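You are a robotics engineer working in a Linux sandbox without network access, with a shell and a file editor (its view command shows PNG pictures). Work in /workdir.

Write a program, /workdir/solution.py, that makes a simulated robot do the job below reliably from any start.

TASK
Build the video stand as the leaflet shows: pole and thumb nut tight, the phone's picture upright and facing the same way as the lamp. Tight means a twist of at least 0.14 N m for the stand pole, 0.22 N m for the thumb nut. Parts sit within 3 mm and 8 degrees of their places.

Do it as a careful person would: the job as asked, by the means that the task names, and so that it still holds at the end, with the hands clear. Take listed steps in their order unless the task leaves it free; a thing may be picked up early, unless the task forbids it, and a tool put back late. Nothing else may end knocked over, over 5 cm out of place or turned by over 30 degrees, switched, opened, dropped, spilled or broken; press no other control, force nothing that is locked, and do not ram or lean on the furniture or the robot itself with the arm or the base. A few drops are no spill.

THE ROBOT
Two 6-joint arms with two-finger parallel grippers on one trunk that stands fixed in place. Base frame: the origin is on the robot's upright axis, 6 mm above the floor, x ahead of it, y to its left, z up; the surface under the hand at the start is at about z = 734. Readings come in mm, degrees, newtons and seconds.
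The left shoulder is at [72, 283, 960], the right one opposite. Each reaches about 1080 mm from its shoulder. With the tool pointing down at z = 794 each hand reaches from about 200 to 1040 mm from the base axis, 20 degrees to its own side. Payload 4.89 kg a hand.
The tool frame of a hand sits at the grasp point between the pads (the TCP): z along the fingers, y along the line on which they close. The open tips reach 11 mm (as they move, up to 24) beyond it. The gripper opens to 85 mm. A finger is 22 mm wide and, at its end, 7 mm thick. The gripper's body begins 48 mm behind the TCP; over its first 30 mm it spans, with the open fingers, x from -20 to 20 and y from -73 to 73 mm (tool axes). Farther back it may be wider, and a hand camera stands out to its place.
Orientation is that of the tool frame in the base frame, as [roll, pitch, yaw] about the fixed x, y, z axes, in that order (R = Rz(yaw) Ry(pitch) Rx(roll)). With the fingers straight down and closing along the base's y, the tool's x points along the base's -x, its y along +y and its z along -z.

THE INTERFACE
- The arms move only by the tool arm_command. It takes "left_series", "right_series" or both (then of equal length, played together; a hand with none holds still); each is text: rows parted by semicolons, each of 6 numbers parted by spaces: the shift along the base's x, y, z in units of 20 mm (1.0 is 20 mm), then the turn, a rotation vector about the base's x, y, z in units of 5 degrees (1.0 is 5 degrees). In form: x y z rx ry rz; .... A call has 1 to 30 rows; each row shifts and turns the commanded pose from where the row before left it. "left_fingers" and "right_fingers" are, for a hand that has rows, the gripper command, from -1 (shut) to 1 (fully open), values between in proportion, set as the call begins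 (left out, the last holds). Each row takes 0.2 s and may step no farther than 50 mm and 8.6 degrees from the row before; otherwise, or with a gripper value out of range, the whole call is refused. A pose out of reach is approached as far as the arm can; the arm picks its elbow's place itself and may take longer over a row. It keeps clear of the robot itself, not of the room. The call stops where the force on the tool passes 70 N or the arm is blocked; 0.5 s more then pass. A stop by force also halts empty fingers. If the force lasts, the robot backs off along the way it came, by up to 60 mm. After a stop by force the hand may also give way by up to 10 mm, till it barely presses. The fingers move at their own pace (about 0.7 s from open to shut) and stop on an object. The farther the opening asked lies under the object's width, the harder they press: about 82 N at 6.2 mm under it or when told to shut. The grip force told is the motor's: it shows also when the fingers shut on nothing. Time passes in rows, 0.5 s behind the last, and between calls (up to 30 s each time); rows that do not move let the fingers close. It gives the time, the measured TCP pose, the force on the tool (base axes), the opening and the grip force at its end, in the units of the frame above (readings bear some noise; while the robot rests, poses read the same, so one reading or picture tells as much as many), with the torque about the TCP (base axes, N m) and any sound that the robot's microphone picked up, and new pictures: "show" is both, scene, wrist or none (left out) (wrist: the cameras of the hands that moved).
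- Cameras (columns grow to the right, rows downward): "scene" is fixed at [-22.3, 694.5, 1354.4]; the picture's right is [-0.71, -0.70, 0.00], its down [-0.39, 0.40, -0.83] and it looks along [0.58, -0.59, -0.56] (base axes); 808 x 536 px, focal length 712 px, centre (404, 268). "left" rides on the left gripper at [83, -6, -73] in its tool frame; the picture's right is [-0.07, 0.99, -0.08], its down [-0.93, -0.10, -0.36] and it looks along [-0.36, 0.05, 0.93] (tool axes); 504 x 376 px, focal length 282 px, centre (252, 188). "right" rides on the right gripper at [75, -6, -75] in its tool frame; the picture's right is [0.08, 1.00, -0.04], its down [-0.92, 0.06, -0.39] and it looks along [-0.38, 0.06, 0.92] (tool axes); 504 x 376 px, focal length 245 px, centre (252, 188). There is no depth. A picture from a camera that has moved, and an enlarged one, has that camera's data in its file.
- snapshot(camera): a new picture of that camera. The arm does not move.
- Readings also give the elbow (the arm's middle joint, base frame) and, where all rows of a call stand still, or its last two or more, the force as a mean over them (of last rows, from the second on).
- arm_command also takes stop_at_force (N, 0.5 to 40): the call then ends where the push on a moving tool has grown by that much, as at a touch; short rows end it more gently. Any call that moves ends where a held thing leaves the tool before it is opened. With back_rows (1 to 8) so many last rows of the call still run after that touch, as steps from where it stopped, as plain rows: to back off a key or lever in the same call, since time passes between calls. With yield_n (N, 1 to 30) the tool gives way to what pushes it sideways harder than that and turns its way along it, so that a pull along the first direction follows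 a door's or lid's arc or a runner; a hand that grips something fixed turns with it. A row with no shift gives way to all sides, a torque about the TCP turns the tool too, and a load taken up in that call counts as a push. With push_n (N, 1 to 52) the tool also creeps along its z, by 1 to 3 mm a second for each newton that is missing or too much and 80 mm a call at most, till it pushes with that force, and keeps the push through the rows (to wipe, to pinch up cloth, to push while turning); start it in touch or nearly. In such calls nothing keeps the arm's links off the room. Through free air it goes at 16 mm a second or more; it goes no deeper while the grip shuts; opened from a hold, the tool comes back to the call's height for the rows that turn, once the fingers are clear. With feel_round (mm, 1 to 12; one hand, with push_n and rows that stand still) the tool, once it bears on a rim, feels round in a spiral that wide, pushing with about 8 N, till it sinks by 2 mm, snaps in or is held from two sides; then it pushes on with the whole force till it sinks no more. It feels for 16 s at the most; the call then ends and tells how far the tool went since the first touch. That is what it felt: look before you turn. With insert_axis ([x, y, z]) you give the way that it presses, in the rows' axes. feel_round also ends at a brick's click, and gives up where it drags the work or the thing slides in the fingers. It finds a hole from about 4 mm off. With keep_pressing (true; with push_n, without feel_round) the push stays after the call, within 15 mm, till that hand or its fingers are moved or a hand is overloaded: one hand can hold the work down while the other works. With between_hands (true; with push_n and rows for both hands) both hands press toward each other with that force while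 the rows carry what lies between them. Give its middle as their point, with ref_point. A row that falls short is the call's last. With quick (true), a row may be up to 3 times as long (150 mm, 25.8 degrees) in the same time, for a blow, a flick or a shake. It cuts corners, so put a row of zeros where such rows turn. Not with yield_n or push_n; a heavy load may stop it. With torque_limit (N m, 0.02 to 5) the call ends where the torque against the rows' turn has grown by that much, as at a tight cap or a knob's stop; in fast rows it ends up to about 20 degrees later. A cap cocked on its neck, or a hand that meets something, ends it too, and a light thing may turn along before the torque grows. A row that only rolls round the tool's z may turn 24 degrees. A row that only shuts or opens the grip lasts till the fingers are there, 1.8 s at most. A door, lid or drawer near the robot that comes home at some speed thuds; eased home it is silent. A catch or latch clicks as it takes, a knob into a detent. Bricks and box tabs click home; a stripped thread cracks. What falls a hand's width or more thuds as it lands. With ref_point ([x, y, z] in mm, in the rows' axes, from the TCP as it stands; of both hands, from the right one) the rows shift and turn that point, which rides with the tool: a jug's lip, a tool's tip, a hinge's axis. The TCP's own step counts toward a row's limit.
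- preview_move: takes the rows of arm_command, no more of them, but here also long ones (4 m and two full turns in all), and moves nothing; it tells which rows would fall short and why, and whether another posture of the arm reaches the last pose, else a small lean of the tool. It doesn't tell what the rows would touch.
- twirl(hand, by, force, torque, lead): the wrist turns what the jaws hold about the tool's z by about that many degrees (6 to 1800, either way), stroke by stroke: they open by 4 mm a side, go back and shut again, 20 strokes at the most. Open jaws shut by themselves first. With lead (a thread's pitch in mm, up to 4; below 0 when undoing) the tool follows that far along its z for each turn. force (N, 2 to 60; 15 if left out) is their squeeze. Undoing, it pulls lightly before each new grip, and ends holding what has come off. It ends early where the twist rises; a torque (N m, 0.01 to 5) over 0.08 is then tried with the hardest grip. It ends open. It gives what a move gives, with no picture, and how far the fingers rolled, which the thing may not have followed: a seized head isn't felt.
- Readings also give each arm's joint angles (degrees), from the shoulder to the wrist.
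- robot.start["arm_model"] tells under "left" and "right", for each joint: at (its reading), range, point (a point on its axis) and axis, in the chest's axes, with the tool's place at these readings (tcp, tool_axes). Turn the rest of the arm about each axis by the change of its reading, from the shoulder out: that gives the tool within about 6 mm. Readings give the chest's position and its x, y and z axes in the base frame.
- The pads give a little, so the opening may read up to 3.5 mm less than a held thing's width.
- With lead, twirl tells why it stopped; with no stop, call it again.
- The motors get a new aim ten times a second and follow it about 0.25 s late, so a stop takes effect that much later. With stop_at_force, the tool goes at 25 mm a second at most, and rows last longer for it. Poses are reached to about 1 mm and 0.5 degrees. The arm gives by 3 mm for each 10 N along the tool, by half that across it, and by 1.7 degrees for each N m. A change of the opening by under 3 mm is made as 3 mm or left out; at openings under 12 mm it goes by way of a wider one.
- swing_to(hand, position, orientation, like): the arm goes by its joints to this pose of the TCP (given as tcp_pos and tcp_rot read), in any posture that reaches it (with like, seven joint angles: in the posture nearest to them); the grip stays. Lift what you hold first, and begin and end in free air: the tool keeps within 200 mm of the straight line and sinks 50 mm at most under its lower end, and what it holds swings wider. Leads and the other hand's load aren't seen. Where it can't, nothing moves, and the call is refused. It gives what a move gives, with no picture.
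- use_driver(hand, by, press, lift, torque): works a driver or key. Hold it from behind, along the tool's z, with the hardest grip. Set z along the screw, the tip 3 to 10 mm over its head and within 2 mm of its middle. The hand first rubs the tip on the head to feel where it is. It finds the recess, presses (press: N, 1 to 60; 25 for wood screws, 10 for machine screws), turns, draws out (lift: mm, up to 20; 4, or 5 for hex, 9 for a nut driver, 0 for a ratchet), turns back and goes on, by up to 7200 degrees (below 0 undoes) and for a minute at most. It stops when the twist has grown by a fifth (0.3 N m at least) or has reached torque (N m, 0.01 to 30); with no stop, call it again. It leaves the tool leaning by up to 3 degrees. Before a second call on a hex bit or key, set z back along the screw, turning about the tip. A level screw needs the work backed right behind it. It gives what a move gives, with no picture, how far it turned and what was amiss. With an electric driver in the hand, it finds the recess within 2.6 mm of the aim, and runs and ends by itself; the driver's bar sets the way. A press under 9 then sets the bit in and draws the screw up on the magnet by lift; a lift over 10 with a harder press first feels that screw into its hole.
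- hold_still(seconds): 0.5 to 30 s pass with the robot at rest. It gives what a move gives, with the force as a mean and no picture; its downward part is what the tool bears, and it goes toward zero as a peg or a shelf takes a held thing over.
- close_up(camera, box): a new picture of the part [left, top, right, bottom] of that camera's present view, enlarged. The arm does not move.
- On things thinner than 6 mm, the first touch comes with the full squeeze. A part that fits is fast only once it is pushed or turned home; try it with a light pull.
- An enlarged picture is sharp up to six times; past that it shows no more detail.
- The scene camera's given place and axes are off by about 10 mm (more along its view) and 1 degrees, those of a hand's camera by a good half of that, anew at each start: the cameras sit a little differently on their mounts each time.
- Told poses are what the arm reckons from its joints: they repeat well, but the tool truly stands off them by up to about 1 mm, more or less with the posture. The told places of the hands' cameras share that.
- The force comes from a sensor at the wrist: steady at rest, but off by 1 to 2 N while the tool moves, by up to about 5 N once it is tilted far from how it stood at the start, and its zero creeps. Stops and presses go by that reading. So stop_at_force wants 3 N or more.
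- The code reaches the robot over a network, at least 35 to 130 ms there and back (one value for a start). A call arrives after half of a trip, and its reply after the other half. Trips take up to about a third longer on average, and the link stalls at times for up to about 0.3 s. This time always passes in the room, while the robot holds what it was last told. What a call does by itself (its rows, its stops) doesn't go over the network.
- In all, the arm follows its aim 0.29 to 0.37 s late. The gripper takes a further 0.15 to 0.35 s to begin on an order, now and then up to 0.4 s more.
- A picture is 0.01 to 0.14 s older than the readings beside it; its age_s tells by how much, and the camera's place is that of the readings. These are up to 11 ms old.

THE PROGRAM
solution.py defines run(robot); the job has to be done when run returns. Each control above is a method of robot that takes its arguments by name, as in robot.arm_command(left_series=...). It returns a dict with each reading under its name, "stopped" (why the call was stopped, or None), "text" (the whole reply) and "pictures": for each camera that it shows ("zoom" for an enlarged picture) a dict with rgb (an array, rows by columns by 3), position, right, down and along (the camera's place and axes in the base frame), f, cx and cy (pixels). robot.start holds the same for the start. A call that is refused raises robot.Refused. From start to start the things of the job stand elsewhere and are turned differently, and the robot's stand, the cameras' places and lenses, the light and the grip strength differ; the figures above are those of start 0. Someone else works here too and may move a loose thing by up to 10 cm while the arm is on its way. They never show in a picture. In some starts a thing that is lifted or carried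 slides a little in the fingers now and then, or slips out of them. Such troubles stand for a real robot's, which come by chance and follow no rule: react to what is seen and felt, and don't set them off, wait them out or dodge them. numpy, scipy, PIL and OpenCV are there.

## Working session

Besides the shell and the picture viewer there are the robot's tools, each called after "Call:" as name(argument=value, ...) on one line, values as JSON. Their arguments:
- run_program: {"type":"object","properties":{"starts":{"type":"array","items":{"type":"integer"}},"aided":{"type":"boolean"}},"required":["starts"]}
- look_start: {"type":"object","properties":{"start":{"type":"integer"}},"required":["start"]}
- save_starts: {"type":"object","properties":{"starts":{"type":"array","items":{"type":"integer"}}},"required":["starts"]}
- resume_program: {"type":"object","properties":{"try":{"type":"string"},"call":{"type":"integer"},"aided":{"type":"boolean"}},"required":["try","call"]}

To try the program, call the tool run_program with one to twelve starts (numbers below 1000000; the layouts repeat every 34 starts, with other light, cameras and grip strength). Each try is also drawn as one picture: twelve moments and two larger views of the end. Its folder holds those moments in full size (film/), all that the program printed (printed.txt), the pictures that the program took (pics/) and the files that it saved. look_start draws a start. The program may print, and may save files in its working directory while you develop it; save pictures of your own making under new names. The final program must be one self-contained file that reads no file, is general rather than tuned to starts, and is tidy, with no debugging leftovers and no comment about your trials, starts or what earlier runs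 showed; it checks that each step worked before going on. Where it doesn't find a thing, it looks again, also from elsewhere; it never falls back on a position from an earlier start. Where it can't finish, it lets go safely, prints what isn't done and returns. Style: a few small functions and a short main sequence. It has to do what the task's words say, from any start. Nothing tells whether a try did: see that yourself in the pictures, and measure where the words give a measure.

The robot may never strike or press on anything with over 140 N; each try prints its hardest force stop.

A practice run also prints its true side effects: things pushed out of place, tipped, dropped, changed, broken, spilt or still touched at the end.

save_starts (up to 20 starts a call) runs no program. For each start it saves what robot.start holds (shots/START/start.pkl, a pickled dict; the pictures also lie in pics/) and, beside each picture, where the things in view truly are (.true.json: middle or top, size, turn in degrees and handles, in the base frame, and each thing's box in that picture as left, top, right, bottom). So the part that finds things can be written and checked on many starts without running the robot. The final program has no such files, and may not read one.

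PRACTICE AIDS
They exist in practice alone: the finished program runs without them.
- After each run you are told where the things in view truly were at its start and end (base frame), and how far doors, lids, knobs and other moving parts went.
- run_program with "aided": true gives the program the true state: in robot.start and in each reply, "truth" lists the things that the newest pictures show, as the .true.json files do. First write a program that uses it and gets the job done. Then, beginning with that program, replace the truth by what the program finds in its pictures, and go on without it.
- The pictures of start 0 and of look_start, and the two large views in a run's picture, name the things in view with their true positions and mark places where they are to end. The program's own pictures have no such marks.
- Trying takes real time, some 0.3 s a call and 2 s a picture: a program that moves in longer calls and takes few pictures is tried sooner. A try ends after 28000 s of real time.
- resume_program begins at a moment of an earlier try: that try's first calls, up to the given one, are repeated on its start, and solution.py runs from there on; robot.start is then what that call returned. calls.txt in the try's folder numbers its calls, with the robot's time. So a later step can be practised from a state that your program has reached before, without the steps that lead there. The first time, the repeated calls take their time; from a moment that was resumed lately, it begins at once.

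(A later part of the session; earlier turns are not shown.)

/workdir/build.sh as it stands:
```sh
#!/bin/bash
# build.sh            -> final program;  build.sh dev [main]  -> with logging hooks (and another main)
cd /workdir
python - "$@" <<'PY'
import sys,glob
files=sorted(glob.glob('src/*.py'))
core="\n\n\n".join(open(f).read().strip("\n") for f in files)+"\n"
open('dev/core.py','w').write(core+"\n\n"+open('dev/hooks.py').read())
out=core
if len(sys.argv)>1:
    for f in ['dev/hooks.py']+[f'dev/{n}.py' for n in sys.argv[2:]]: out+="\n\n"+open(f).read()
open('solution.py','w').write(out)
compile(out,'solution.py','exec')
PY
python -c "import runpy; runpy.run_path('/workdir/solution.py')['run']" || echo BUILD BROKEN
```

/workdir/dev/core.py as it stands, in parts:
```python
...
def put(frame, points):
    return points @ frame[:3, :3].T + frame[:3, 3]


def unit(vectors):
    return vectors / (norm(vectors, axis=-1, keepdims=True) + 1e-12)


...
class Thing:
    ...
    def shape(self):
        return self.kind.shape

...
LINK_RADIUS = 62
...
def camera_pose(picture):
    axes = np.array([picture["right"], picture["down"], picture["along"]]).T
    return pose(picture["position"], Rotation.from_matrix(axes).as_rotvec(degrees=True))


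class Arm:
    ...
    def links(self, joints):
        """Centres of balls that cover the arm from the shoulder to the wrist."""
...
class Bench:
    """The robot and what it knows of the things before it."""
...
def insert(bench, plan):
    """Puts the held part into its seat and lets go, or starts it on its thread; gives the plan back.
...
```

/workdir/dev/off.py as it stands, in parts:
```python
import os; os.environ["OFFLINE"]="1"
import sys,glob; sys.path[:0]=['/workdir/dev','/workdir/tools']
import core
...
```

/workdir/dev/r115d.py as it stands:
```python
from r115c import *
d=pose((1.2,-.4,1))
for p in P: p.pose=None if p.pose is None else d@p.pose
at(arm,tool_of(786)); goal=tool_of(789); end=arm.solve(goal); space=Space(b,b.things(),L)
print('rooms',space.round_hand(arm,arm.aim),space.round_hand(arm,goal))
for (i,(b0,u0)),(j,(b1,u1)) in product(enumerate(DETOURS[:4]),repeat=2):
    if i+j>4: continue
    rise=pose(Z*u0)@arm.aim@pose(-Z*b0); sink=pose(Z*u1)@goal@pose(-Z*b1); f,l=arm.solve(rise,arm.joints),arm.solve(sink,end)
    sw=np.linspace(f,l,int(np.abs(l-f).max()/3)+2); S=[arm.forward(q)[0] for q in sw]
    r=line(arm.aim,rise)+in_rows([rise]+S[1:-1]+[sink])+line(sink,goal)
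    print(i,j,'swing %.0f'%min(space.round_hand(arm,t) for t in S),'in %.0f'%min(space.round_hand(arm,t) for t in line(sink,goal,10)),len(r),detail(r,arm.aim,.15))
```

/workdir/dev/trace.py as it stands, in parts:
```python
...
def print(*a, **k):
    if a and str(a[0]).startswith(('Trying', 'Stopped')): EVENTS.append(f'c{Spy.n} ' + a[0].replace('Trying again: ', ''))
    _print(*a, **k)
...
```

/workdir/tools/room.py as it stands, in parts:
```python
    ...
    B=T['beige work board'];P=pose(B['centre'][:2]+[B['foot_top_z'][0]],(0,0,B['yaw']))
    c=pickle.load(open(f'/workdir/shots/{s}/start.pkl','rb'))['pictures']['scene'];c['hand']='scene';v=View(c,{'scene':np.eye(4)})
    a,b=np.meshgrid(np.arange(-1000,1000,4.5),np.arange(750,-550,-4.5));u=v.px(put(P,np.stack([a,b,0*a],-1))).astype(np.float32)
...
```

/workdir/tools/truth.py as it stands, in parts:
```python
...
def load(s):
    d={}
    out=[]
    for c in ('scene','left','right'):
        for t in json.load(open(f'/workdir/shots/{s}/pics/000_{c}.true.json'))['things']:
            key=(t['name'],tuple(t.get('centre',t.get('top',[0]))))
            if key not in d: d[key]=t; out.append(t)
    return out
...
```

```bash
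cd /workdir && python -c "
import pickle,pprint
s=pickle.load(open('shots/115290/start.pkl','rb'))
pprint.pprint(s['arm_model'],width=160)
"; cat dev/hooks.py; cat dev/trace.py
```

```text
{'left': {'at': [21.09, 14.24, 0.0, 91.95, 106.22, 90.01, 21.1],
          'axis': [[0.0, 0.0, -1.0],
                   [0.3599, 0.933, 0.0],
                   [0.0, 0.0, 0.0],
                   [0.3599, 0.933, 0.0],
                   [-0.3599, -0.933, 0.0],
                   [0.933, -0.3599, 0.0005],
                   [-0.0005, 0.0, 1.0]],
          'point': [[60.0, 420.0, 0.0],
                    [10.3, 291.2, 0.0],
                    [10.3, 291.2, 0.0],
                    [155.0, 375.8, 411.9],
                    [506.3, 240.4, 302.6],
                    [460.5, 121.9, 302.6],
                    [553.9, 85.9, 202.6]],
          'range': [[-170.0, 170.0], [-95.0, 112.0], [0.0, 0.0], [2.0, 164.0], [-66.0, 273.0], [-170.0, 170.0], [-175.0, 175.0]],
          'slides': [False, False, False, False, False, False, False],
          'tcp': [554.0, 85.9, 60.6],
          'tool_axes': [[-1.0, -0.0001, -0.0005], [-0.0001, 1.0, 0.0], [0.0005, 0.0, -1.0]]},
 'right': {'at': [-11.24, -4.62, 0.0, 109.15, 104.56, 89.98, -11.25],
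           'axis': [[0.0, 0.0, 1.0],
                    [0.1949, 0.9808, 0.0],
                    [0.0, 0.0, 0.0],
                    [0.1949, 0.9808, 0.0],
                    [-0.1949, -0.9808, 0.0],
                    [-0.9808, 0.1949, -0.0005],
                    [0.0005, 0.0002, -1.0]],
           'point': [[60.0, -420.0, 0.0],
                     [86.9, -284.6, 0.0],
                     [86.9, -284.6, 0.0],
                     [27.8, -406.5, 423.6],
                     [400.0, -480.4, 325.3],
                     [424.7, -355.9, 325.3],
                     [522.9, -375.3, 225.3]],
           'range': [[-170.0, 170.0], [-95.0, 112.0], [0.0, 0.0], [2.0, 164.0], [-66.0, 273.0], [-170.0, 170.0], [-175.0, 175.0]],
           'slides': [False, False, False, False, False, False, False],
           'tcp': [522.9, -375.3, 83.3],
           'tool_axes': [[-1.0, -0.0002, -0.0005], [-0.0002, 1.0, 0.0002], [0.0005, 0.0002, -1.0]]}}
# ================================================================ dev hooks
import time, pickle, os, sys, json
np.set_printoptions(precision=1, suppress=True, linewidth=220)
T0 = time.time()
def log(*a): print(f"[{time.time()-T0:5.0f}|{time.process_time():4.0f}|c{Spy.n}]", *a, flush=True)
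class Spy:
    n = 0; truth = {}; last = None
    def __init__(s, robot):
        s._r = robot; s.Refused = robot.Refused; s.start = dict(robot.start); s.note(robot.start)
    def note(s, r):
        ts = r.get('truth') or []
        for name in {t['name'] for t in ts}:
            new = [t for t in ts if t['name'] == name]
            if name == 'riser' and len(new) == 1:
                old = Spy.truth.get(name, [])
                old = sorted(old, key=lambda t: -norm(np.subtract(t['centre'], new[0]['centre'])))[:1]
                new += [t for t in old if norm(np.subtract(t['centre'], new[0]['centre'])) > 15]
            Spy.truth[name] = new
    def __getattr__(s, name):
        def call(**kw):
            r = getattr(s._r, name)(**kw); Spy.n += 1; s.note(r); Spy.last = r if 'left_moment' in r else Spy.last
            if name not in ('close_up', 'snapshot'):
                extra = [l for l in r['text'].split('\n') if l and not l.startswith(('t:', 'left_', 'right_', 'chest', 'left joints allow', 'right joints allow', 'truth')) and 'stops so far' not in l]
                extra = [l.replace('the force on the tool changed by as much as was asked', 'touch').replace("; the commanded pose now lies on the row's line, as far along as the tool got", '') for l in extra]
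                if extra and not (len(extra) == 1 and extra[0].endswith('touch')): log('   <', name, [k for k in kw if 'series' not in k], ' | '.join(extra)[:400])
            return r
        return call
def pack(views):
    return [dict(side=v.arm.side, told=v.told, focal=v.focal, centre=v.centre, grain=v.grain, white=v.arm.white, mount_error=v.arm.mount_error,
                 png=cv2.imencode('.png', v.image)[1], hands=[(OPENING.get(id(s), 85), f) for s, f in v.hands]) for v in views]
OPENING = {}
_hand_shape = hand_shape
def hand_shape(*o):
    s = _hand_shape(*o); OPENING[id(s)] = o[0]; return s
def slim(start):
    st = dict(start); st['pictures'] = {k: dict(v, rgb=None) for k, v in start['pictures'].items()}; return st
def overlay(view, things, others=(), zoom=1, colour=(0, 255, 255)):
    im = cv2.resize(view.image[..., ::-1], None, fx=zoom, fy=zoom, interpolation=cv2.INTER_CUBIC)
    for t in things:
        if t.pose is None or not view.covers(t): continue
        pts = put(t.frame, t.shape.seen_edges(put(inv(t.frame), view.eye), 900)[0])
        pts = pts[view.shows(pts, [o for o in others if o.name != t.name])]
        for u in ((view.project(pts) + .5) * zoom - .5).round().astype(int): im[u[1], u[0]] = colour
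    return im
def true_of(thing, truth=None):
    name = 'riser' if 'riser' in thing.name else {'leaflet': 'video stand leaflet', 'work board': 'beige work board'}.get(thing.name, thing.name)
    ts = (truth or Spy.truth).get(name)
    return min(ts, key=lambda t: norm(t['centre'] - thing.middle)) if ts else None
def error_of(thing, truth=None):
    t = true_of(thing, truth)
    if t is None: return None
    d = thing.middle - t['centre']; sym = thing.kind.symmetry; tilt = angle_between(thing.pose[:3, 2], Z)
    dy = 0 if sym == ROUND or t.get('tilt', 0) > 10 else (heading(thing.pose) - t['yaw'] + sym / 2) % sym - sym / 2
    return np.r_[d, dy, tilt - t.get('tilt', 0)]
def save_state(bench, tag):
    d = dict(call=Spy.n, start=slim(bench.robot.start), things=[(t.pose, t.size, t.fitted) for t in (bench.board, bench.leaflet, *bench.parts)],
             arms=[dict({k: v for k, v in vars(a).items() if k not in ('robot', 'load')}, load=a.load and bench.parts.index(a.load)) for a in bench.arms])
    pickle.dump(d, open(f'state_{tag}.pkl', 'wb')); log('STATE', tag)
def load_state(robot, path):
    d = pickle.load(open(path, 'rb')); robot.start = d['start']; bench = Bench(robot); Spy.n = d['call']
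    for t, v in zip((bench.board, bench.leaflet, *bench.parts), d['things']): t.pose, t.size, t.fitted = v
    for a, v in zip(bench.arms, d['arms']): vars(a).update(v); a.load = None if v['load'] is None else bench.parts[v['load']]
    return bench
def report(bench, *things):
    bench.robot.snapshot(camera='scene')
    for t in things: log('   err', t.name, error_of(t), 'tilt %.1f' % angle_between(t.pose[:3, 2], Z), (true_of(t) or {}).get('foot_top_z'))
def feel(arm, tag, goal=None):
    r = Spy.last; h = arm.side
    log(tag, 'd', (arm.tool - goal)[:3, 3] if goal is not None else arm.tool[:3, 3], 'F', r[h + '_wrist_force'], 'M', r[h + '_moment'], 'open', r[h + '_opening'], r[h + '_grip_force'])
_fit = fit; SHOT = [0]
def fit(groups, views, others, reaches, *a, **k):
    before = [g[0].pose.copy() for g in groups]; r = _fit(groups, views, others, reaches, *a, **k); who = sys._getframe(1).f_code.co_name
    if who not in ('settled', 'calibrate', 'survey', '<module>') and views and os.environ.get('OFFLINE') is None:
        log('   fit', who, *[f"{g[0].name} {s:.2f} moved {(g[0].pose - b)[:3, 3]} {turn_between(b, g[0].pose)}" for g, s, b in zip(groups, r, before)])
        things = [t for g in groups for t in g]
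        cv2.imwrite(f'ov_{Spy.n:04d}_{who}.jpg', np.hstack([overlay(v, things, others, 1.5) for v in views]), [1, 92])
        pickle.dump(dict(views=pack(views), things=[(t.name, t.pose, t.size) for t in things], others=[(t.name, t.pose, t.size) for t in others]), open(f'fit_{Spy.n:04d}_{who}.pkl', 'wb'))
    return r
def truly(bench, *things):
    bench.robot.snapshot(camera='scene')
    log('   TRUE', *[f"{t.name[-6:]} {u['centre']} y{u.get('yaw')} t{u.get('tilt')} {u.get('foot_top_z', u.get('top_z'))};" for t in things for u in [true_of(t)] if u])
import traceback
BENCH = []; TIGHT = []
def traced(name, before=None, after=None):
    f = globals()[name]
    def g(*a, **k):
        if before: before(*a, **k)
        r = f(*a, **k)
        if after: after(r, *a, **k)
        return r
    globals()[name] = g
def short(part): return part.name.replace(' ', '_').replace("'", '')
def aided(): return bool(Spy.truth)
traced('survey', lambda b: BENCH.append(b), lambda r, b: (log('surveyed; missing', [p.name for p in b.parts if p.pose is None], 'k %.3f' % b.board.size), save_state(b, 'survey')))
traced('install', lambda b, p: (log('=====', p.name), save_state(b, short(p) + '_again' * p.fitted)))
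traced('grasp', lambda b, p, plan: (log('grasp', p.name, plan.arm.side, 'cost %.1f w %.1f lean %.0f/%.0f' % (plan.cost, plan.width, lean(p.pose @ inv(plan.hold)), lean(plan.target @ inv(plan.hold))), 'err', error_of(p) if aided() else '')),
       lambda r, b, p, plan: feel(plan.arm, '   held', p.pose @ inv(plan.hold)))
traced('lower', None, lambda r, arm, target, depth: feel(arm, '   lowered %.1f' % r, target @ inv(arm.hold)))
def _ti(r, part, plan, torque, push):
    b = BENCH[0]; feel(plan.arm, '   tighten %s %.2f push %d roll %.0f' % (r, torque, push, plan.arm.roll), on_axis(plan.arm, part))
    log('   Mz', ' '.join(MZ)); MZ.clear()
    if not r: EVENTS.append(f'c{Spy.n} loose')
    if aided(): truly(b, *b.parts[:4]); TIGHT.append([(true_of(b.parts[i]) or {}).get('yaw') for i in (0, 1, 3)])
def _t0(part, plan, *a):
    MZ.clear(); feel(plan.arm, '   snug roll %.0f' % plan.arm.roll, on_axis(plan.arm, part))
    if aided(): truly(BENCH[0], *BENCH[0].parts[:4])
traced('tighten', _t0, _ti)
MZ = []; _follow = Arm.follow
def _fo(arm, poses, opening=None, **o):
    r = _follow(arm, poses, opening, **o)
    if 'push_n' in o: MZ.append('%d' % round(100 * arm.moment[2]))
    return r
Arm.follow = _fo
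traced('set_down', lambda b, arm, t: log('set_down', arm.load.name, t[:3, 3], 'tilt %.0f' % angle_between(t[:3, 2], Z)))
traced('shove', lambda b, p, arm, tool, shift: (EVENTS.append(f'c{Spy.n} shove'), log('shove', p.name, arm.side, 'lean %.0f' % lean(tool), shift, error_of(p) if aided() else '')), lambda r, b, p, *a: aided() and report(b, p))
traced('hand_over', lambda b, p, *a: log('hand_over', p.name))
traced('sweep', lambda b, bearings: log('sweep', bearings))
traced('sight', None, lambda r, b, t, least: log('   sight', t.name, len(r), 'views', 'LOST' if t.pose is None else error_of(t) if aided() else t.middle))
def verdict(b):
    for c in ('scene', 'left', 'right'): b.robot.snapshot(camera=c)
    T = {p.name: true_of(p) if p.pose is not None else None for p in b.parts}; out = []; bad = []
    def frame(p):
        t = T[p.name]; sym = p.kind.symmetry; own = heading(p.pose)
        yaw = own if sym == ROUND else own + (t['yaw'] - own + sym / 2) % sym - sym / 2 if p.kind is not LAMP else t['yaw'] - 90 * round((t['yaw'] - own) / 90)
        return pose(t['centre'], Z * yaw) @ pose(-p.shape.middle * p.size)
    for p in b.parts[1:]:
        if not T[p.name] or not T[p.parent.name]: bad.append(p.name + '?'); continue
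        d = put(inv(frame(p.parent)), frame(p)[:3, 3]) - np.multiply(p.seat, p.size); tilt = T[p.name].get('tilt') or 0
        out += ['%s %.1f/%d' % (p.name[-5:], norm(d), tilt)] * bool(norm(d) > 1.9 or tilt > 2)
        if norm(d) > 2.6 or tilt > 6: bad.append(p.name)
    for p in b.parts[8], b.parts[13]:
        if T[p.name] and T['cross bar']:
            d = (T[p.name]['yaw'] - T['cross bar']['yaw'] + 180) % 360 - 180; out.append('yaw %d' % d)
            if abs(d) > 5: bad.append(p.name + ' yaw')
    out.append('turns %s' % [T[n] and T[n].get('yaw') for n in ('stand foot', 'stand pole', 'thumb nut')] + ' were %s' % TIGHT[-1:])
    log('VERDICT', 'OK' if not bad else f'BAD {bad}', '|', ' '.join(out))
def guarded(body, robot):
    try: body(robot)
    except Exception: traceback.print_exc(file=sys.stdout); EVENTS.insert(0, 'CRASH')
    print('-' * 1800)
    if BENCH and aided(): verdict(BENCH[0])
    print('EVENTS', ' '.join(EVENTS)[:600])
_print = print; EVENTS = []
def print(*a, **k):
    if a and str(a[0]).startswith(('Trying', 'Stopped')): EVENTS.append(f'c{Spy.n} ' + a[0].replace('Trying again: ', ''))
    _print(*a, **k)
_run = run
def run(robot): guarded(_run, Spy(robot))
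def resume_with(robot, path):
    global Bench, survey
    robot = Spy(robot); b = load_state(robot, path); BENCH.append(b)
    _install = install; Bench = lambda r: b; survey = lambda b: None
    done = [p for p in b.parts if p.fitted]; globals()['install'] = lambda b, p: done.remove(p) if p in done else _install(b, p)
    if b.parts[1].fitted:
        _ls = locate_stand
        def once(b): globals()['locate_stand'] = _ls
        globals()['locate_stand'] = once
    guarded(_run, robot)
traced('press_home', lambda b, p: aided() and truly(b, p.parent, p), lambda r, b, p: aided() and truly(b, p.parent, p))
_move = Arm.move
def _mo(arm, goal, step=45, **o):
    r = _move(arm, goal, step, **o)
    if step == 1: feel(arm, '     pull', goal)
    if sys._getframe(1).f_code.co_name == 'press_home' and o:
        feel(arm, '      press %s' % bool(r), goal); BENCH[0].robot.snapshot(camera=BENCH[0].other(arm).side); aided() and truly(BENCH[0], BENCH[0].parts[9], BENCH[0].parts[12])
    return r
Arm.move = _mo

def _ct(r, b, arm, slack):
    part = arm.load; feel(arm, '   caught %s rise %.1f roll %.0f' % (bool(r), (part.pose - part.seats()[0])[2, 3], arm.roll), on_axis(arm, part)); aided() and truly(b, part.parent, part)
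    r or EVENTS.append(f'c{Spy.n} uncaught')
traced('catch_thread', lambda b, arm, slack: log('   start roll %.0f lean %.1f slack %.1f' % (arm.roll, lean(arm.tool), slack)), _ct)
```

```bash
cd /workdir && ./build.sh >/dev/null; cp dev/final_v1.py solution.py; ls shots | tr '\n' ' '; cat > dev/t_links.py <<'E'
import sys; sys.path.insert(0,'/workdir/dev')
from core import *
from types import SimpleNamespace as NS
ims=[]
for s in sys.argv[1:]:
    st=pickle.load(open(f'/workdir/shots/{s}/start.pkl','rb')); b=Bench(NS(start=st,Refused=KeyboardInterrupt))
    p=st['pictures']['scene']; C=inv(camera_pose(p)); z=1.3
    im=cv2.resize(np.ascontiguousarray(p['rgb'][...,::-1]),None,fx=z,fy=z,interpolation=cv2.INTER_CUBIC)
    for a in b.arms:
        m=np.zeros(im.shape[:2],np.uint8)
        d=unit(np.random.default_rng(0).normal(size=(400,3)))*LINK_RADIUS
        for c in a.links(a.joints):
            l=put(C,c+d)
            if l[:,2].min()>30:
                u=(l[:,:2]/l[:,2:]*p['f']+(p['cx'],p['cy']))*z
                cv2.fillConvexPoly(m,cv2.convexHull(u.astype(np.int32)),255)
        cv2.drawContours(im,cv2.findContours(m,cv2.RETR_LIST,cv2.CHAIN_APPROX_NONE)[0],-1,(0,0,255) if a.sign>0 else (0,255,0),1)
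    ims.append(im)
cv2.imwrite('/workdir/view/links.png',np.vstack(ims))
E
python dev/t_links.py 115290 0
```

```text
0 1 10 102 103 11 115290 12 13 14 15 16 17 18 181431 19 2 20 21 22 23 24 25 26 27 28 29 3 30 31 33 34 35 4 5 6 68 69 7 8 9 
```

View /workdir/view/links.png

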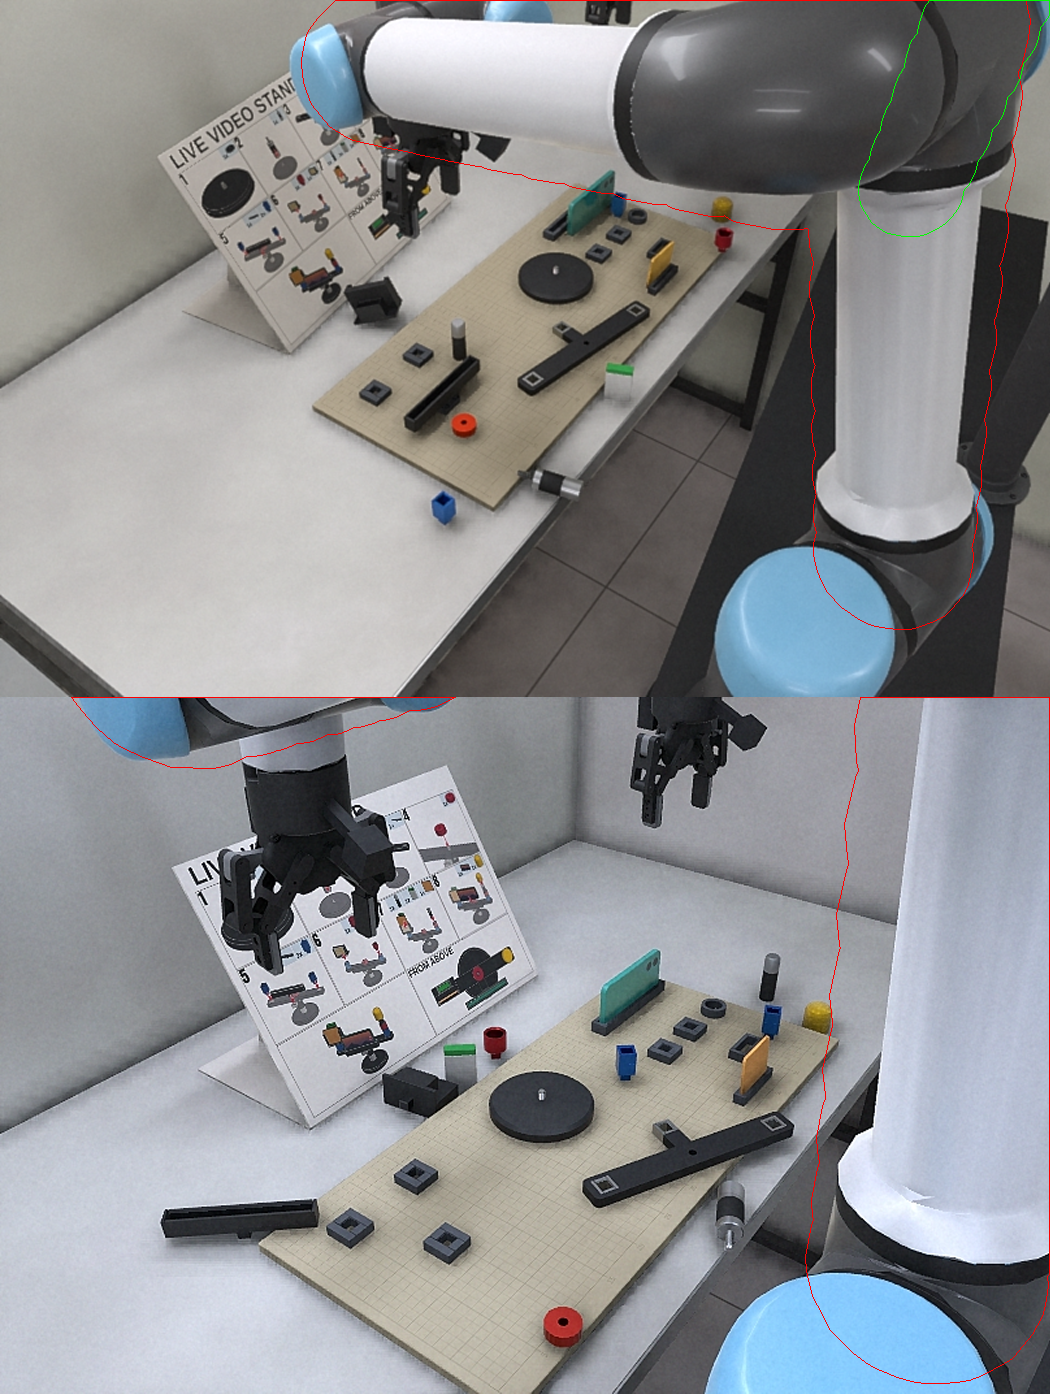

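```bash
cd /workdir && awk 'NR<=140' runs/041_start115290/calls.txt | cut -c1-150 | grep -v close_up | sed -n 18,100p; cat runs/041_start115290/printed.txt | head -30
```

```text
46 43.7 s hold_still
51 48.2 s arm_command
52 49.3 s hold_still
57 54.0 s arm_command
58 55.1 s hold_still
63 91.0 s arm_command
64 92.1 s hold_still
66 95.2 s arm_command
67 96.3 s hold_still
69 100.0 s arm_command
70 101.1 s hold_still
72 106.0 s arm_command
73 107.1 s hold_still
75 114.8 s arm_command
76 116.3 s arm_command
77 121.2 s arm_command
78 122.3 s hold_still
80 123.5 s arm_command
81 124.7 s arm_command
82 125.8 s arm_command
83 127.9 s arm_command
84 129.4 s arm_command
85 131.5 s arm_command
86 136.3 s arm_command
87 137.4 s hold_still
88 141.2 s arm_command
89 142.3 s hold_still
92 144.8 s arm_command
93 146.0 s arm_command
94 148.9 s arm_command
95 150.2 s arm_command
96 151.9 s arm_command
97 153.4 s arm_command
98 156.0 s arm_command
99 157.1 s hold_still
101 160.4 s arm_command
102 161.5 s hold_still
104 166.3 s arm_command
105 168.1 s arm_command
106 171.3 s arm_command
107 172.4 s hold_still
109 173.6 s arm_command
110 174.8 s arm_command
111 175.9 s arm_command
112 178.0 s arm_command
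113 179.5 s arm_command
114 181.7 s arm_command
115 184.7 s arm_command
116 185.8 s hold_still
117 190.3 s arm_command
118 191.4 s hold_still
121 194.0 s arm_command
122 195.1 s arm_command
123 196.2 s arm_command
124 198.4 s arm_command
125 202.8 s arm_command
126 204.0 s arm_command
127 209.9 s arm_command
128 211.0 s arm_command
129 212.9 s arm_command
130 214.2 s arm_command
131 216.1 s arm_command
132 217.2 s arm_command
133 218.3 s arm_command
134 219.4 s arm_command
135 285.1 s twirl
136 333.3 s twirl
137 334.4 s arm_command
138 335.7 s arm_command
139 336.8 s arm_command
140 338.0 s arm_command
The stand pole is in its place.
The cross bar is in its place.
The thumb nut is in its place.
The lamp's riser is in its place.
The microphone's riser is in its place.
The phone cradle is in its place.
The microphone holder is in its place.
The video lamp is in its place.
The microphone is in its place.
The amber diffuser is in its place.
Trying again: the lamp battery slipped out of the fingers.
The lamp battery is in its place.
Trying again: the windscreen is not fast in its place.
Trying again: the windscreen and its place don't look as they should.
Trying again: the windscreen is not fast in its place.
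Trying again: the windscreen is not fast in its place.
Trying again: the windscreen and its place don't look as they should.
Trying again: the windscreen and its place don't look as they should.
Trying again: the right hand found no way to its goal.
Trying again: the windscreen and its place don't look as they should.
Trying again: the windscreen and its place don't look as they should.
Trying again: the windscreen is not fast in its place.
Stopped: the windscreen could not be fitted. Not fitted: windscreen, demo phone
```

```bash
cd /workdir && grep -n -i "diffus" runs/039_start30/printed.txt | cut -c1-220 | head -20; python - <<'E'
import json
for c in ('scene','left','right'):
    j=json.load(open(f'/workdir/shots/115290/pics/000_{c}.true.json'))
    j=j if isinstance(j,list) else j['things']
    for t in j:
        if 'diff' in t['name']: print(t)
E
```

```text
222:[ 1847| 189|c577] ===== amber diffuser
223:[ 1847| 189|c577] STATE amber_diffuser
225:[ 1877| 195|c591]    sight amber diffuser 2 views [-1.1  0.6  0.1  0.   0.5]
226:[ 1878| 195|c591] hand_over amber diffuser
227:[ 1878| 195|c591] grasp amber diffuser right cost 12.6 w 58.8 lean 1/45 err [-1.1  0.6  0.1  0.  -0.5]
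228:[ 1884| 195|c595]    fit grasp amber diffuser 0.62 moved [ 0.2 -0.1  0.2] [-0.   0.  -0.1]
231:Trying again: the amber diffuser slipped out of the fingers.
233:[ 1919| 201|c612]    sight amber diffuser 2 views [-1.5  0.8  0.5  0.  -0.5]
234:[ 1920| 201|c612] hand_over amber diffuser
235:[ 1920| 201|c612] grasp amber diffuser right cost 9.8 w 58.8 lean 1/45 err [-1.5  0.8  0.5  0.  -0.5]
236:[ 1926| 202|c616]    fit grasp amber diffuser 0.59 moved [ 0.2  0.2 -0.3] [-0.  0. -0.]
237:Trying again: the fingers missed the amber diffuser.
239:[ 1957| 203|c634]    sight amber diffuser 2 views [-0.6  0.2  0.1  0.  -0.5]
240:[ 1957| 203|c634] hand_over amber diffuser
241:[ 1957| 203|c634] grasp amber diffuser right cost 12.4 w 58.8 lean 1/45 err [-0.6  0.2  0.1  0.  -0.5]
242:[ 1961| 204|c638]    fit grasp amber diffuser 0.58 moved [ 0.3 -0.1  0.3] [-0.   0.  -0.1]
244:[ 1992| 204|c649]    fit worth amber diffuser 0.60 moved [ 0.3 -0.3  0.3] [ 0.  -0.3 -0.3]
245:[ 1992| 204|c649]    fit worth amber diffuser 0.60 moved [ 0.3 -0.3  0.3] [ 0.  -0.3 -0.3]
246:[ 1992| 204|c649]    fit worth amber diffuser 0.60 moved [ 0.4 -0.4  6.3] [-0.  -0.3 -0.3]
247:[ 1992| 204|c649]    fit worth amber diffuser 0.23 moved [-1.2 -0.1  9.5] [-5.1  0.3  0.3]
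{'name': 'amber diffuser', 'centre': [376.0, -242.0, 770.0], 'size': [59.0, 3.0, 54.0], 'yaw': -102.0, 'tilt': 5, 'foot_top_z': [743.0, 797.0], 'box': [497, 186, 519, 222]}
{'name': 'amber diffuser', 'centre': [376.0, -242.0, 770.0], 'size': [59.0, 3.0, 54.0], 'yaw': -102.0, 'tilt': 5, 'foot_top_z': [743.0, 797.0]}
{'name': 'amber diffuser', 'centre': [376.0, -242.0, 770.0], 'size': [59.0, 3.0, 54.0], 'yaw': -102.0, 'tilt': 5, 'foot_top_z': [743.0, 797.0], 'box': [344, 0, 411, 19]}
```

```bash
cd /workdir && cat > solution.py <<'E'
def run(robot):
    s = robot.start
    for h in ("left", "right"):
        print(h, s.get(h + "_tcp_pos"), s.get(h + "_tcp_rot"), s.get(h + "_joint angles"))
    for c in ("scene", "left", "right"):
        r = robot.snapshot(camera=c)
        print(c, [(t["centre"], t.get("tilt")) for t in r.get("truth", []) if "diff" in t["name"]])
E
```

```text
(no output)
```

Call:
resume_program(try="041_start115290", call=118, aided=true)

```text
start 115290: the program ran to its end; ended at 192 s after 3 calls; force stops 0; side effects: vr pole is still touched; picture: runs/052_start115290/film.png
truly, at the start (base frame, mm): stand foot middle [510.0, -173.0, 756.0], turned -19.0 degrees; cross bar middle [433.0, -63.0, 749.0], turned 69.0 degrees; riser middle [453.0, 269.0, 751.0], turned -15.0 degrees; riser middle [488.0, -368.0, 762.0], turned -87.0 degrees; phone cradle middle [537.0, 116.0, 758.0], turned 81.0 degrees; demo phone middle [525.0, -342.0, 773.0], turned 80.0 degrees; video lamp middle [711.0, 1.0, 760.0], turned 17.0 degrees; amber diffuser middle [376.0, -242.0, 770.0], turned -102.0 degrees; lamp battery middle [346.0, 1.0, 759.0], turned -167.0 degrees; microphone holder middle [313.0, -350.0, 760.0], turned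 -73.0 degrees; microphone middle [560.0, 30.0, 774.0], turned 80.0 degrees; windscreen middle [343.0, -452.0, 749.0]; stand pole middle [364.0, 176.0, 745.0], turned -100.0 degrees; thumb nut middle [492.0, 146.0, 751.0], turned -34.0 degrees; beige work board middle [497.0, -97.0, 744.0], turned -99.0 degrees; video stand leaflet middle [860.0, -98.0, 864.0], turned -93.0 degrees
truly, at the end (base frame, mm): stand foot middle [510.0, -173.0, 756.0], turned -19.0 degrees; cross bar middle [433.0, -63.0, 749.0], turned 69.0 degrees; riser middle [453.0, 269.0, 751.0], turned -15.0 degrees; riser middle [488.0, -368.0, 762.0], turned -87.0 degrees; phone cradle middle [537.0, 116.0, 758.0], turned 81.0 degrees; demo phone middle [525.0, -342.0, 773.0], turned 80.0 degrees; video lamp middle [711.0, 1.0, 760.0], turned 17.0 degrees; amber diffuser middle [376.0, -242.0, 770.0], turned -102.0 degrees; lamp battery middle [346.0, 1.0, 759.0], turned -167.0 degrees; microphone holder middle [313.0, -350.0, 760.0], turned -73.0 degrees; microphone middle [560.0, 30.0, 774.0], turned 80.0 degrees; windscreen middle [343.0, -452.0, 749.0]; stand pole middle [511.0, -174.0, 834.0], turned -175.0 degrees; thumb nut middle [492.0, 146.0, 751.0], turned -34.0 degrees; beige work board middle [497.0, -97.0, 744.0], turned -99.0 degrees; video stand leaflet middle [860.0, -98.0, 864.0], turned -93.0 degrees
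left [411.0, -95.2, 901.2] [179.8, 42.8, 134.9] [42.8, 23.7, 0.0, 125.8, 192.3, 88.7, -1.7]
right [511.4, -173.6, 845.0] [-179.9, 0.0, -150.4] [13.6, 16.7, 0.0, 118.9, 135.6, 90.1, -16.0]
scene [([376.0, -242.0, 770.0], 5)]
left [([376.0, -242.0, 770.0], 5)]
right [([376.0, -242.0, 770.0], 5)]
```

Call:
resume_program(try="041_start115290", call=134, aided=true)

```text
start 115290: the program ran to its end; ended at 220 s after 3 calls; force stops 0; side effects: the hand isn't clear of vr pole; picture: runs/053_start115290/film.png
truly, at the start (base frame, mm): stand foot middle [510.0, -173.0, 756.0], turned -19.0 degrees; cross bar middle [433.0, -63.0, 749.0], turned 69.0 degrees; riser middle [453.0, 269.0, 751.0], turned -15.0 degrees; riser middle [488.0, -368.0, 762.0], turned -87.0 degrees; phone cradle middle [537.0, 116.0, 758.0], turned 81.0 degrees; demo phone middle [525.0, -342.0, 773.0], turned 80.0 degrees; video lamp middle [711.0, 1.0, 760.0], turned 17.0 degrees; amber diffuser middle [376.0, -242.0, 770.0], turned -102.0 degrees; lamp battery middle [346.0, 1.0, 759.0], turned -167.0 degrees; microphone holder middle [313.0, -350.0, 760.0], turned -73.0 degrees; microphone middle [560.0, 30.0, 774.0], turned 80.0 degrees; windscreen middle [343.0, -452.0, 749.0]; stand pole middle [364.0, 176.0, 745.0], turned -100.0 degrees; thumb nut middle [492.0, 146.0, 751.0], turned -34.0 degrees; beige work board middle [497.0, -97.0, 744.0], turned -99.0 degrees; video stand leaflet middle [860.0, -98.0, 864.0], turned -93.0 degrees
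truly, at the end (base frame, mm): stand foot middle [510.0, -173.0, 756.0], turned -19.0 degrees; cross bar middle [433.0, -63.0, 749.0], turned 69.0 degrees; riser middle [453.0, 269.0, 751.0], turned -15.0 degrees; riser middle [488.0, -368.0, 762.0], turned -87.0 degrees; phone cradle middle [537.0, 116.0, 758.0], turned 81.0 degrees; demo phone middle [525.0, -342.0, 773.0], turned 80.0 degrees; video lamp middle [711.0, 1.0, 760.0], turned 17.0 degrees; amber diffuser middle [376.0, -241.0, 770.0], turned -102.0 degrees; lamp battery middle [346.0, 1.0, 759.0], turned -167.0 degrees; microphone holder middle [313.0, -350.0, 760.0], turned -73.0 degrees; microphone middle [560.0, 30.0, 774.0], turned 80.0 degrees; windscreen middle [343.0, -452.0, 749.0]; stand pole middle [510.0, -173.0, 803.0], turned 12.0 degrees; thumb nut middle [492.0, 146.0, 751.0], turned -34.0 degrees; beige work board middle [497.0, -97.0, 744.0], turned -99.0 degrees; video stand leaflet middle [860.0, -98.0, 864.0], turned -93.0 degrees
left [330.0, 339.8, 1179.8] [179.8, -0.1, -179.9] [-11.7, -32.7, 0.0, 107.3, 74.5, 90.2, -11.6]
right [510.7, -172.5, 814.8] [-180.0, -0.2, 38.5] [13.6, 20.1, 0.0, 120.4, 140.7, 89.9, 155.1]
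scene [([376.0, -241.0, 770.0], 6)]
left [([376.0, -241.0, 770.0], 6)]
right [([376.0, -241.0, 770.0], 6)]
```

```bash
cd /workdir && awk 'NR>140 && NR<=200' runs/041_start115290/calls.txt | cut -c1-150 | grep -v close_up | tr '\n' ';'; python - <<'E'
import cv2,numpy as np
ims=[cv2.imread(f'/workdir/runs/041_start115290/film/{n}.png') for n in ('03_191s','04_372s')]
print(ims[0].shape)
cv2.imwrite('/workdir/view/f8.png',np.vstack(ims))
E
```

```text
141 339.1 s arm_command;142 340.2 s arm_command;143 341.3 s arm_command;144 342.5 s arm_command;145 343.6 s arm_command;146 344.7 s arm_command;147 345.8 s arm_command;148 347.0 s arm_command;149 348.1 s arm_command;150 349.2 s arm_command;151 350.3 s arm_command;152 351.4 s arm_command;153 352.6 s arm_command;154 353.7 s arm_command;155 354.8 s arm_command;156 355.9 s arm_command;157 357.1 s arm_command;158 358.2 s arm_command;159 359.3 s arm_command;160 360.4 s arm_command;161 361.6 s arm_command;162 362.7 s arm_command;163 363.8 s arm_command;164 365.6 s arm_command;165 367.3 s arm_command;166 369.0 s arm_command;167 372.5 s arm_command;168 373.6 s hold_still;170 376.7 s arm_command;171 377.8 s hold_still;173 381.1 s arm_command;174 382.2 s hold_still;176 385.1 s arm_command;177 386.2 s hold_still;179 389.5 s arm_command;180 390.6 s hold_still;182 393.7 s arm_command;183 394.8 s hold_still;185 397.9 s arm_command;186 398.9 s hold_still;188 402.1 s arm_command;189 403.1 s hold_still;191 405.7 s arm_command;192 409.5 s arm_command;193 410.6 s hold_still;195 411.9 s arm_command;196 413.0 s arm_command;197 414.2 s arm_command;198 415.3 s arm_command;199 417.4 s arm_command;200 419.3 s arm_command;(400, 640, 3)
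```

View /workdir/view/f8.png

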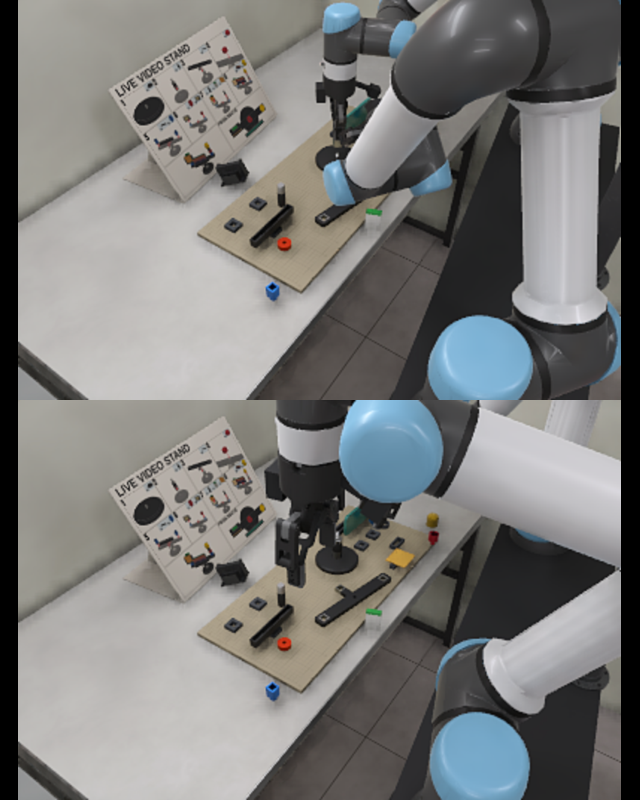

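Call:
resume_program(try="041_start115290", call=166, aided=true)

```text
start 115290: the program ran to its end; ended at 369 s after 3 calls; force stops 0; side effects: none; picture: runs/054_start115290/film.png
truly, at the start (base frame, mm): stand foot middle [510.0, -173.0, 756.0], turned -19.0 degrees; cross bar middle [433.0, -63.0, 749.0], turned 69.0 degrees; riser middle [453.0, 269.0, 751.0], turned -15.0 degrees; riser middle [488.0, -368.0, 762.0], turned -87.0 degrees; phone cradle middle [537.0, 116.0, 758.0], turned 81.0 degrees; demo phone middle [525.0, -342.0, 773.0], turned 80.0 degrees; video lamp middle [711.0, 1.0, 760.0], turned 17.0 degrees; amber diffuser middle [376.0, -242.0, 770.0], turned -102.0 degrees; lamp battery middle [346.0, 1.0, 759.0], turned -167.0 degrees; microphone holder middle [313.0, -350.0, 760.0], turned -73.0 degrees; microphone middle [560.0, 30.0, 774.0], turned 80.0 degrees; windscreen middle [343.0, -452.0, 749.0]; stand pole middle [364.0, 176.0, 745.0], turned -100.0 degrees; thumb nut middle [492.0, 146.0, 751.0], turned -34.0 degrees; beige work board middle [497.0, -97.0, 744.0], turned -99.0 degrees; video stand leaflet middle [860.0, -98.0, 864.0], turned -93.0 degrees
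truly, at the end (base frame, mm): stand foot middle [511.0, -173.0, 756.0], turned -19.0 degrees; cross bar middle [433.0, -63.0, 749.0], turned 69.0 degrees; riser middle [453.0, 269.0, 751.0], turned -15.0 degrees; riser middle [488.0, -368.0, 762.0], turned -87.0 degrees; phone cradle middle [537.0, 116.0, 758.0], turned 81.0 degrees; demo phone middle [525.0, -342.0, 773.0], turned 80.0 degrees; video lamp middle [711.0, 1.0, 760.0], turned 17.0 degrees; amber diffuser middle [365.0, -240.0, 756.0], turned -99.0 degrees; lamp battery middle [346.0, 1.0, 759.0], turned -167.0 degrees; microphone holder middle [313.0, -350.0, 760.0], turned -73.0 degrees; microphone middle [560.0, 30.0, 774.0], turned 80.0 degrees; windscreen middle [343.0, -452.0, 749.0]; stand pole middle [511.0, -173.0, 799.0], turned 77.0 degrees; thumb nut middle [492.0, 146.0, 751.0], turned -34.0 degrees; beige work board middle [497.0, -97.0, 744.0], turned -99.0 degrees; video stand leaflet middle [860.0, -98.0, 864.0], turned -93.0 degrees
left [329.7, 339.9, 1179.9] [179.8, -0.1, -179.9] [-11.8, -32.8, 0.0, 107.3, 74.5, 90.2, -11.7]
right [509.2, -172.5, 841.9] [-179.9, 0.4, 153.9] [13.9, 16.9, 0.0, 119.3, 136.4, 90.3, 40.0]
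scene [([365.0, -240.0, 756.0], 90)]
left [([365.0, -240.0, 756.0], 90)]
right [([365.0, -240.0, 756.0], 90)]
```

```bash
cd /workdir && cp dev/final_v1.py solution.py; sed -n 722,745p runs/041_start115290/calls.txt | tr '\n' ';'; echo; cat dev/r115c.py; cd dev && python r115d.py 2>&1 | tail -32; python - <<'E'
import json
for n in range(776,795):
    try:
        j=json.load(open(f'/workdir/runs/041_start115290/pics/{n}_zoom.json')); print(n,j['position'],j['along'],j['f'])
    except Exception as e: pass
E
```

```text
722 1432.8 s close_up;723 1432.9 s close_up;724 1433.0 s close_up;725 1437.3 s arm_command;726 1438.4 s hold_still;727 1438.5 s close_up;728 1438.5 s close_up;729 1438.6 s close_up;730 1438.8 s close_up;731 1445.6 s arm_command;732 1446.7 s hold_still;733 1447.0 s close_up;734 1447.0 s close_up;735 1447.2 s close_up;736 1447.3 s close_up;737 1454.6 s arm_command;738 1455.7 s hold_still;739 1455.8 s close_up;740 1462.3 s arm_command;741 1463.4 s hold_still;742 1463.5 s close_up;743 1465.3 s arm_command;744 1473.2 s arm_command;745 1475.9 s arm_command;
from r115 import *
rng=np.random.default_rng(0); base=[p.pose for p in P]
names='tip outer link tip2 outer2 link2 body rod plug camera bracket'.split()
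def detail(r,start,tau):
    # first-order lag in joint space
    J=[arm.solve(start)]
    for t in r: J.append(arm.solve(t,J[-1]))
    J=np.array(J); ts=np.arange(0,len(r)*.2+.5,.02); A=np.array([np.interp(ts,np.arange(len(J))*.2,J[:,i]) for i in range(7)]).T
    q=A[0].copy(); best=(1e9,); bl=(1e9,)
    for t,a in zip(ts,A):
        q+=(a-q)*(1-np.exp(-.02/tau)); tool=arm.forward(q)[0]; pts=put(inv(tool),tower.points); s=arm.hand
        h=s.planes[:,:3]@pts.T+s.planes[:,3:]; g=np.array([rows.max(0) for rows in np.split(h,s.firsts[1:])]); i,j=np.unravel_index(g.argmin(),g.shape)
        best=min(best,(round(g.min()),round(t,2),names[i],tuple(pts[j].round().astype(int).tolist())))
        bl=min(bl,(round(tower.tree.query(arm.links(q))[0].min()-62),round(t,2)))
    return best,bl
if __name__=='__main__':
 for a,z in pairwise((786,789,792)):
  seen={}
  for trial in range(25):
    d=pose((1.5,-.4,1)+rng.normal(0,1.2,3))
    for p,q in zip(P,base): p.pose=None if q is None else d@q
    at(arm,tool_of(a)); r=b.route(arm,tool_of(z),L)
    key=r and len(r)
    if key not in seen and r:
        seen[key]=r; print(a,z,trial,len(r),[detail(r,tool_of(a),tau) for tau in (.01,.15,.3)])
        print('   ',[(t[:3,3].round().astype(int).tolist(),round(heading(t))) for t in r])
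  pickle.dump(seen,open(f'/tmp/routes{z}.pkl','wb'))
{'name': 'beige work board', 'centre': [497.0, -97.0, 744.0], 'size': [628.0, 285.0, 25.0], 'yaw': -99.0, 'tilt': 0, 'foot_top_z': [731.0, 756.0], 'box': [210, 0, 504, 225]} {'name': 'video stand leaflet', 'centre': [860.0, -98.0, 864.0], 'size': [420.0, 193.0, 265.0], 'yaw': -93.0, 'tilt': 0, 'foot_top_z': [731.0, 997.0], 'box': [256, 233, 504, 376]}
[('stand foot', array([ 511., -172.,  756.])), ('stand pole', array([ 511. , -172. ,  797.6])), ('cross bar', array([ 493.9, -161.7,  820.9])), ('thumb nut', array([ 511. , -172. ,  834.2])), ("lamp's riser", array([562.5, -86.4, 834.9])), ("microphone's riser", array([ 459.5, -257.6,  834.9])), ('phone cradle', array([ 471.9, -148.5,  831.2])), ('microphone holder', array([ 459.5, -257.6,  859.9])), ('video lamp', array([566.8, -89. , 871.8])), ('microphone', array([ 459.5, -257.6,  890.8])), ('amber diffuser', array([555.7, -82.3, 885.6]))]
rooms 99.0 2.3317850753087264
0 0 swing -3 in 2 17 ((-3, np.float64(1.4), 'tip2', (6, -46, 7)), (63, np.float64(3.6)))
0 1 swing 1 in 1 18 ((8, np.float64(1.48), 'tip2', (11, -57, 19)), (64, np.float64(4.0)))
0 2 swing 6 in 2 18 ((7, np.float64(1.54), 'tip2', (10, -53, 18)), (64, np.float64(4.0)))
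0 3 swing 26 in 1 19 ((27, np.float64(1.48), 'tip2', (19, -63, 38)), (64, np.float64(4.24)))
1 0 swing 2 in 2 18 ((3, np.float64(2.86), 'camera', (109, 23, -71)), (63, np.float64(3.82)))
1 1 swing 1 in 1 19 ((17, np.float64(3.1), 'camera', (123, 41, -57)), (64, np.float64(4.2)))
1 2 swing 20 in 2 19 ((21, np.float64(3.2), 'camera', (117, 46, -53)), (64, np.float64(4.2)))
1 3 swing 34 in 1 20 ((43, np.float64(3.48), 'camera', (148, 68, -31)), (64, np.float64(4.44)))
2 0 swing 2 in 2 18 ((5, np.float64(2.82), 'camera', (111, 17, -69)), (63, np.float64(3.82)))
2 1 swing 1 in 1 19 ((18, np.float64(3.1), 'camera', (124, 43, -56)), (64, np.float64(4.2)))
2 2 swing 20 in 2 19 ((21, np.float64(3.2), 'camera', (117, 46, -53)), (64, np.float64(4.2)))
3 0 swing 2 in 2 19 ((10, np.float64(3.08), 'camera', (116, 28, -65)), (63, np.float64(4.06)))
3 1 swing 1 in 1 20 ((21, np.float64(3.32), 'camera', (127, 46, -54)), (64, np.float64(4.4)))
777 [661.4, -319.8, 1042.2] [-0.51, 0.0747, -0.857] 470.2
778 [661.5, -319.8, 1042.2] [-0.51, 0.0747, -0.857] 470.2
779 [661.4, -319.8, 1042.2] [-0.5101, 0.0747, -0.8569] 470.2
780 [661.4, -319.8, 1042.2] [-0.5101, 0.0747, -0.8569] 470.2
783 [317.5, -213.5, 1041.5] [0.4606, -0.2428, -0.8537] 470.2
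784 [317.5, -213.5, 1041.5] [0.4606, -0.2428, -0.8537] 470.2
785 [317.5, -213.5, 1041.5] [0.4606, -0.2428, -0.8537] 470.2
786 [317.5, -213.5, 1041.5] [0.4606, -0.2428, -0.8537] 470.2
789 [557.4, -235.0, 878.3] [0.1576, 0.7943, -0.5868] 709.9
792 [457.5, 39.6, 878.1] [0.6133, -0.5311, -0.5846] 709.5
```

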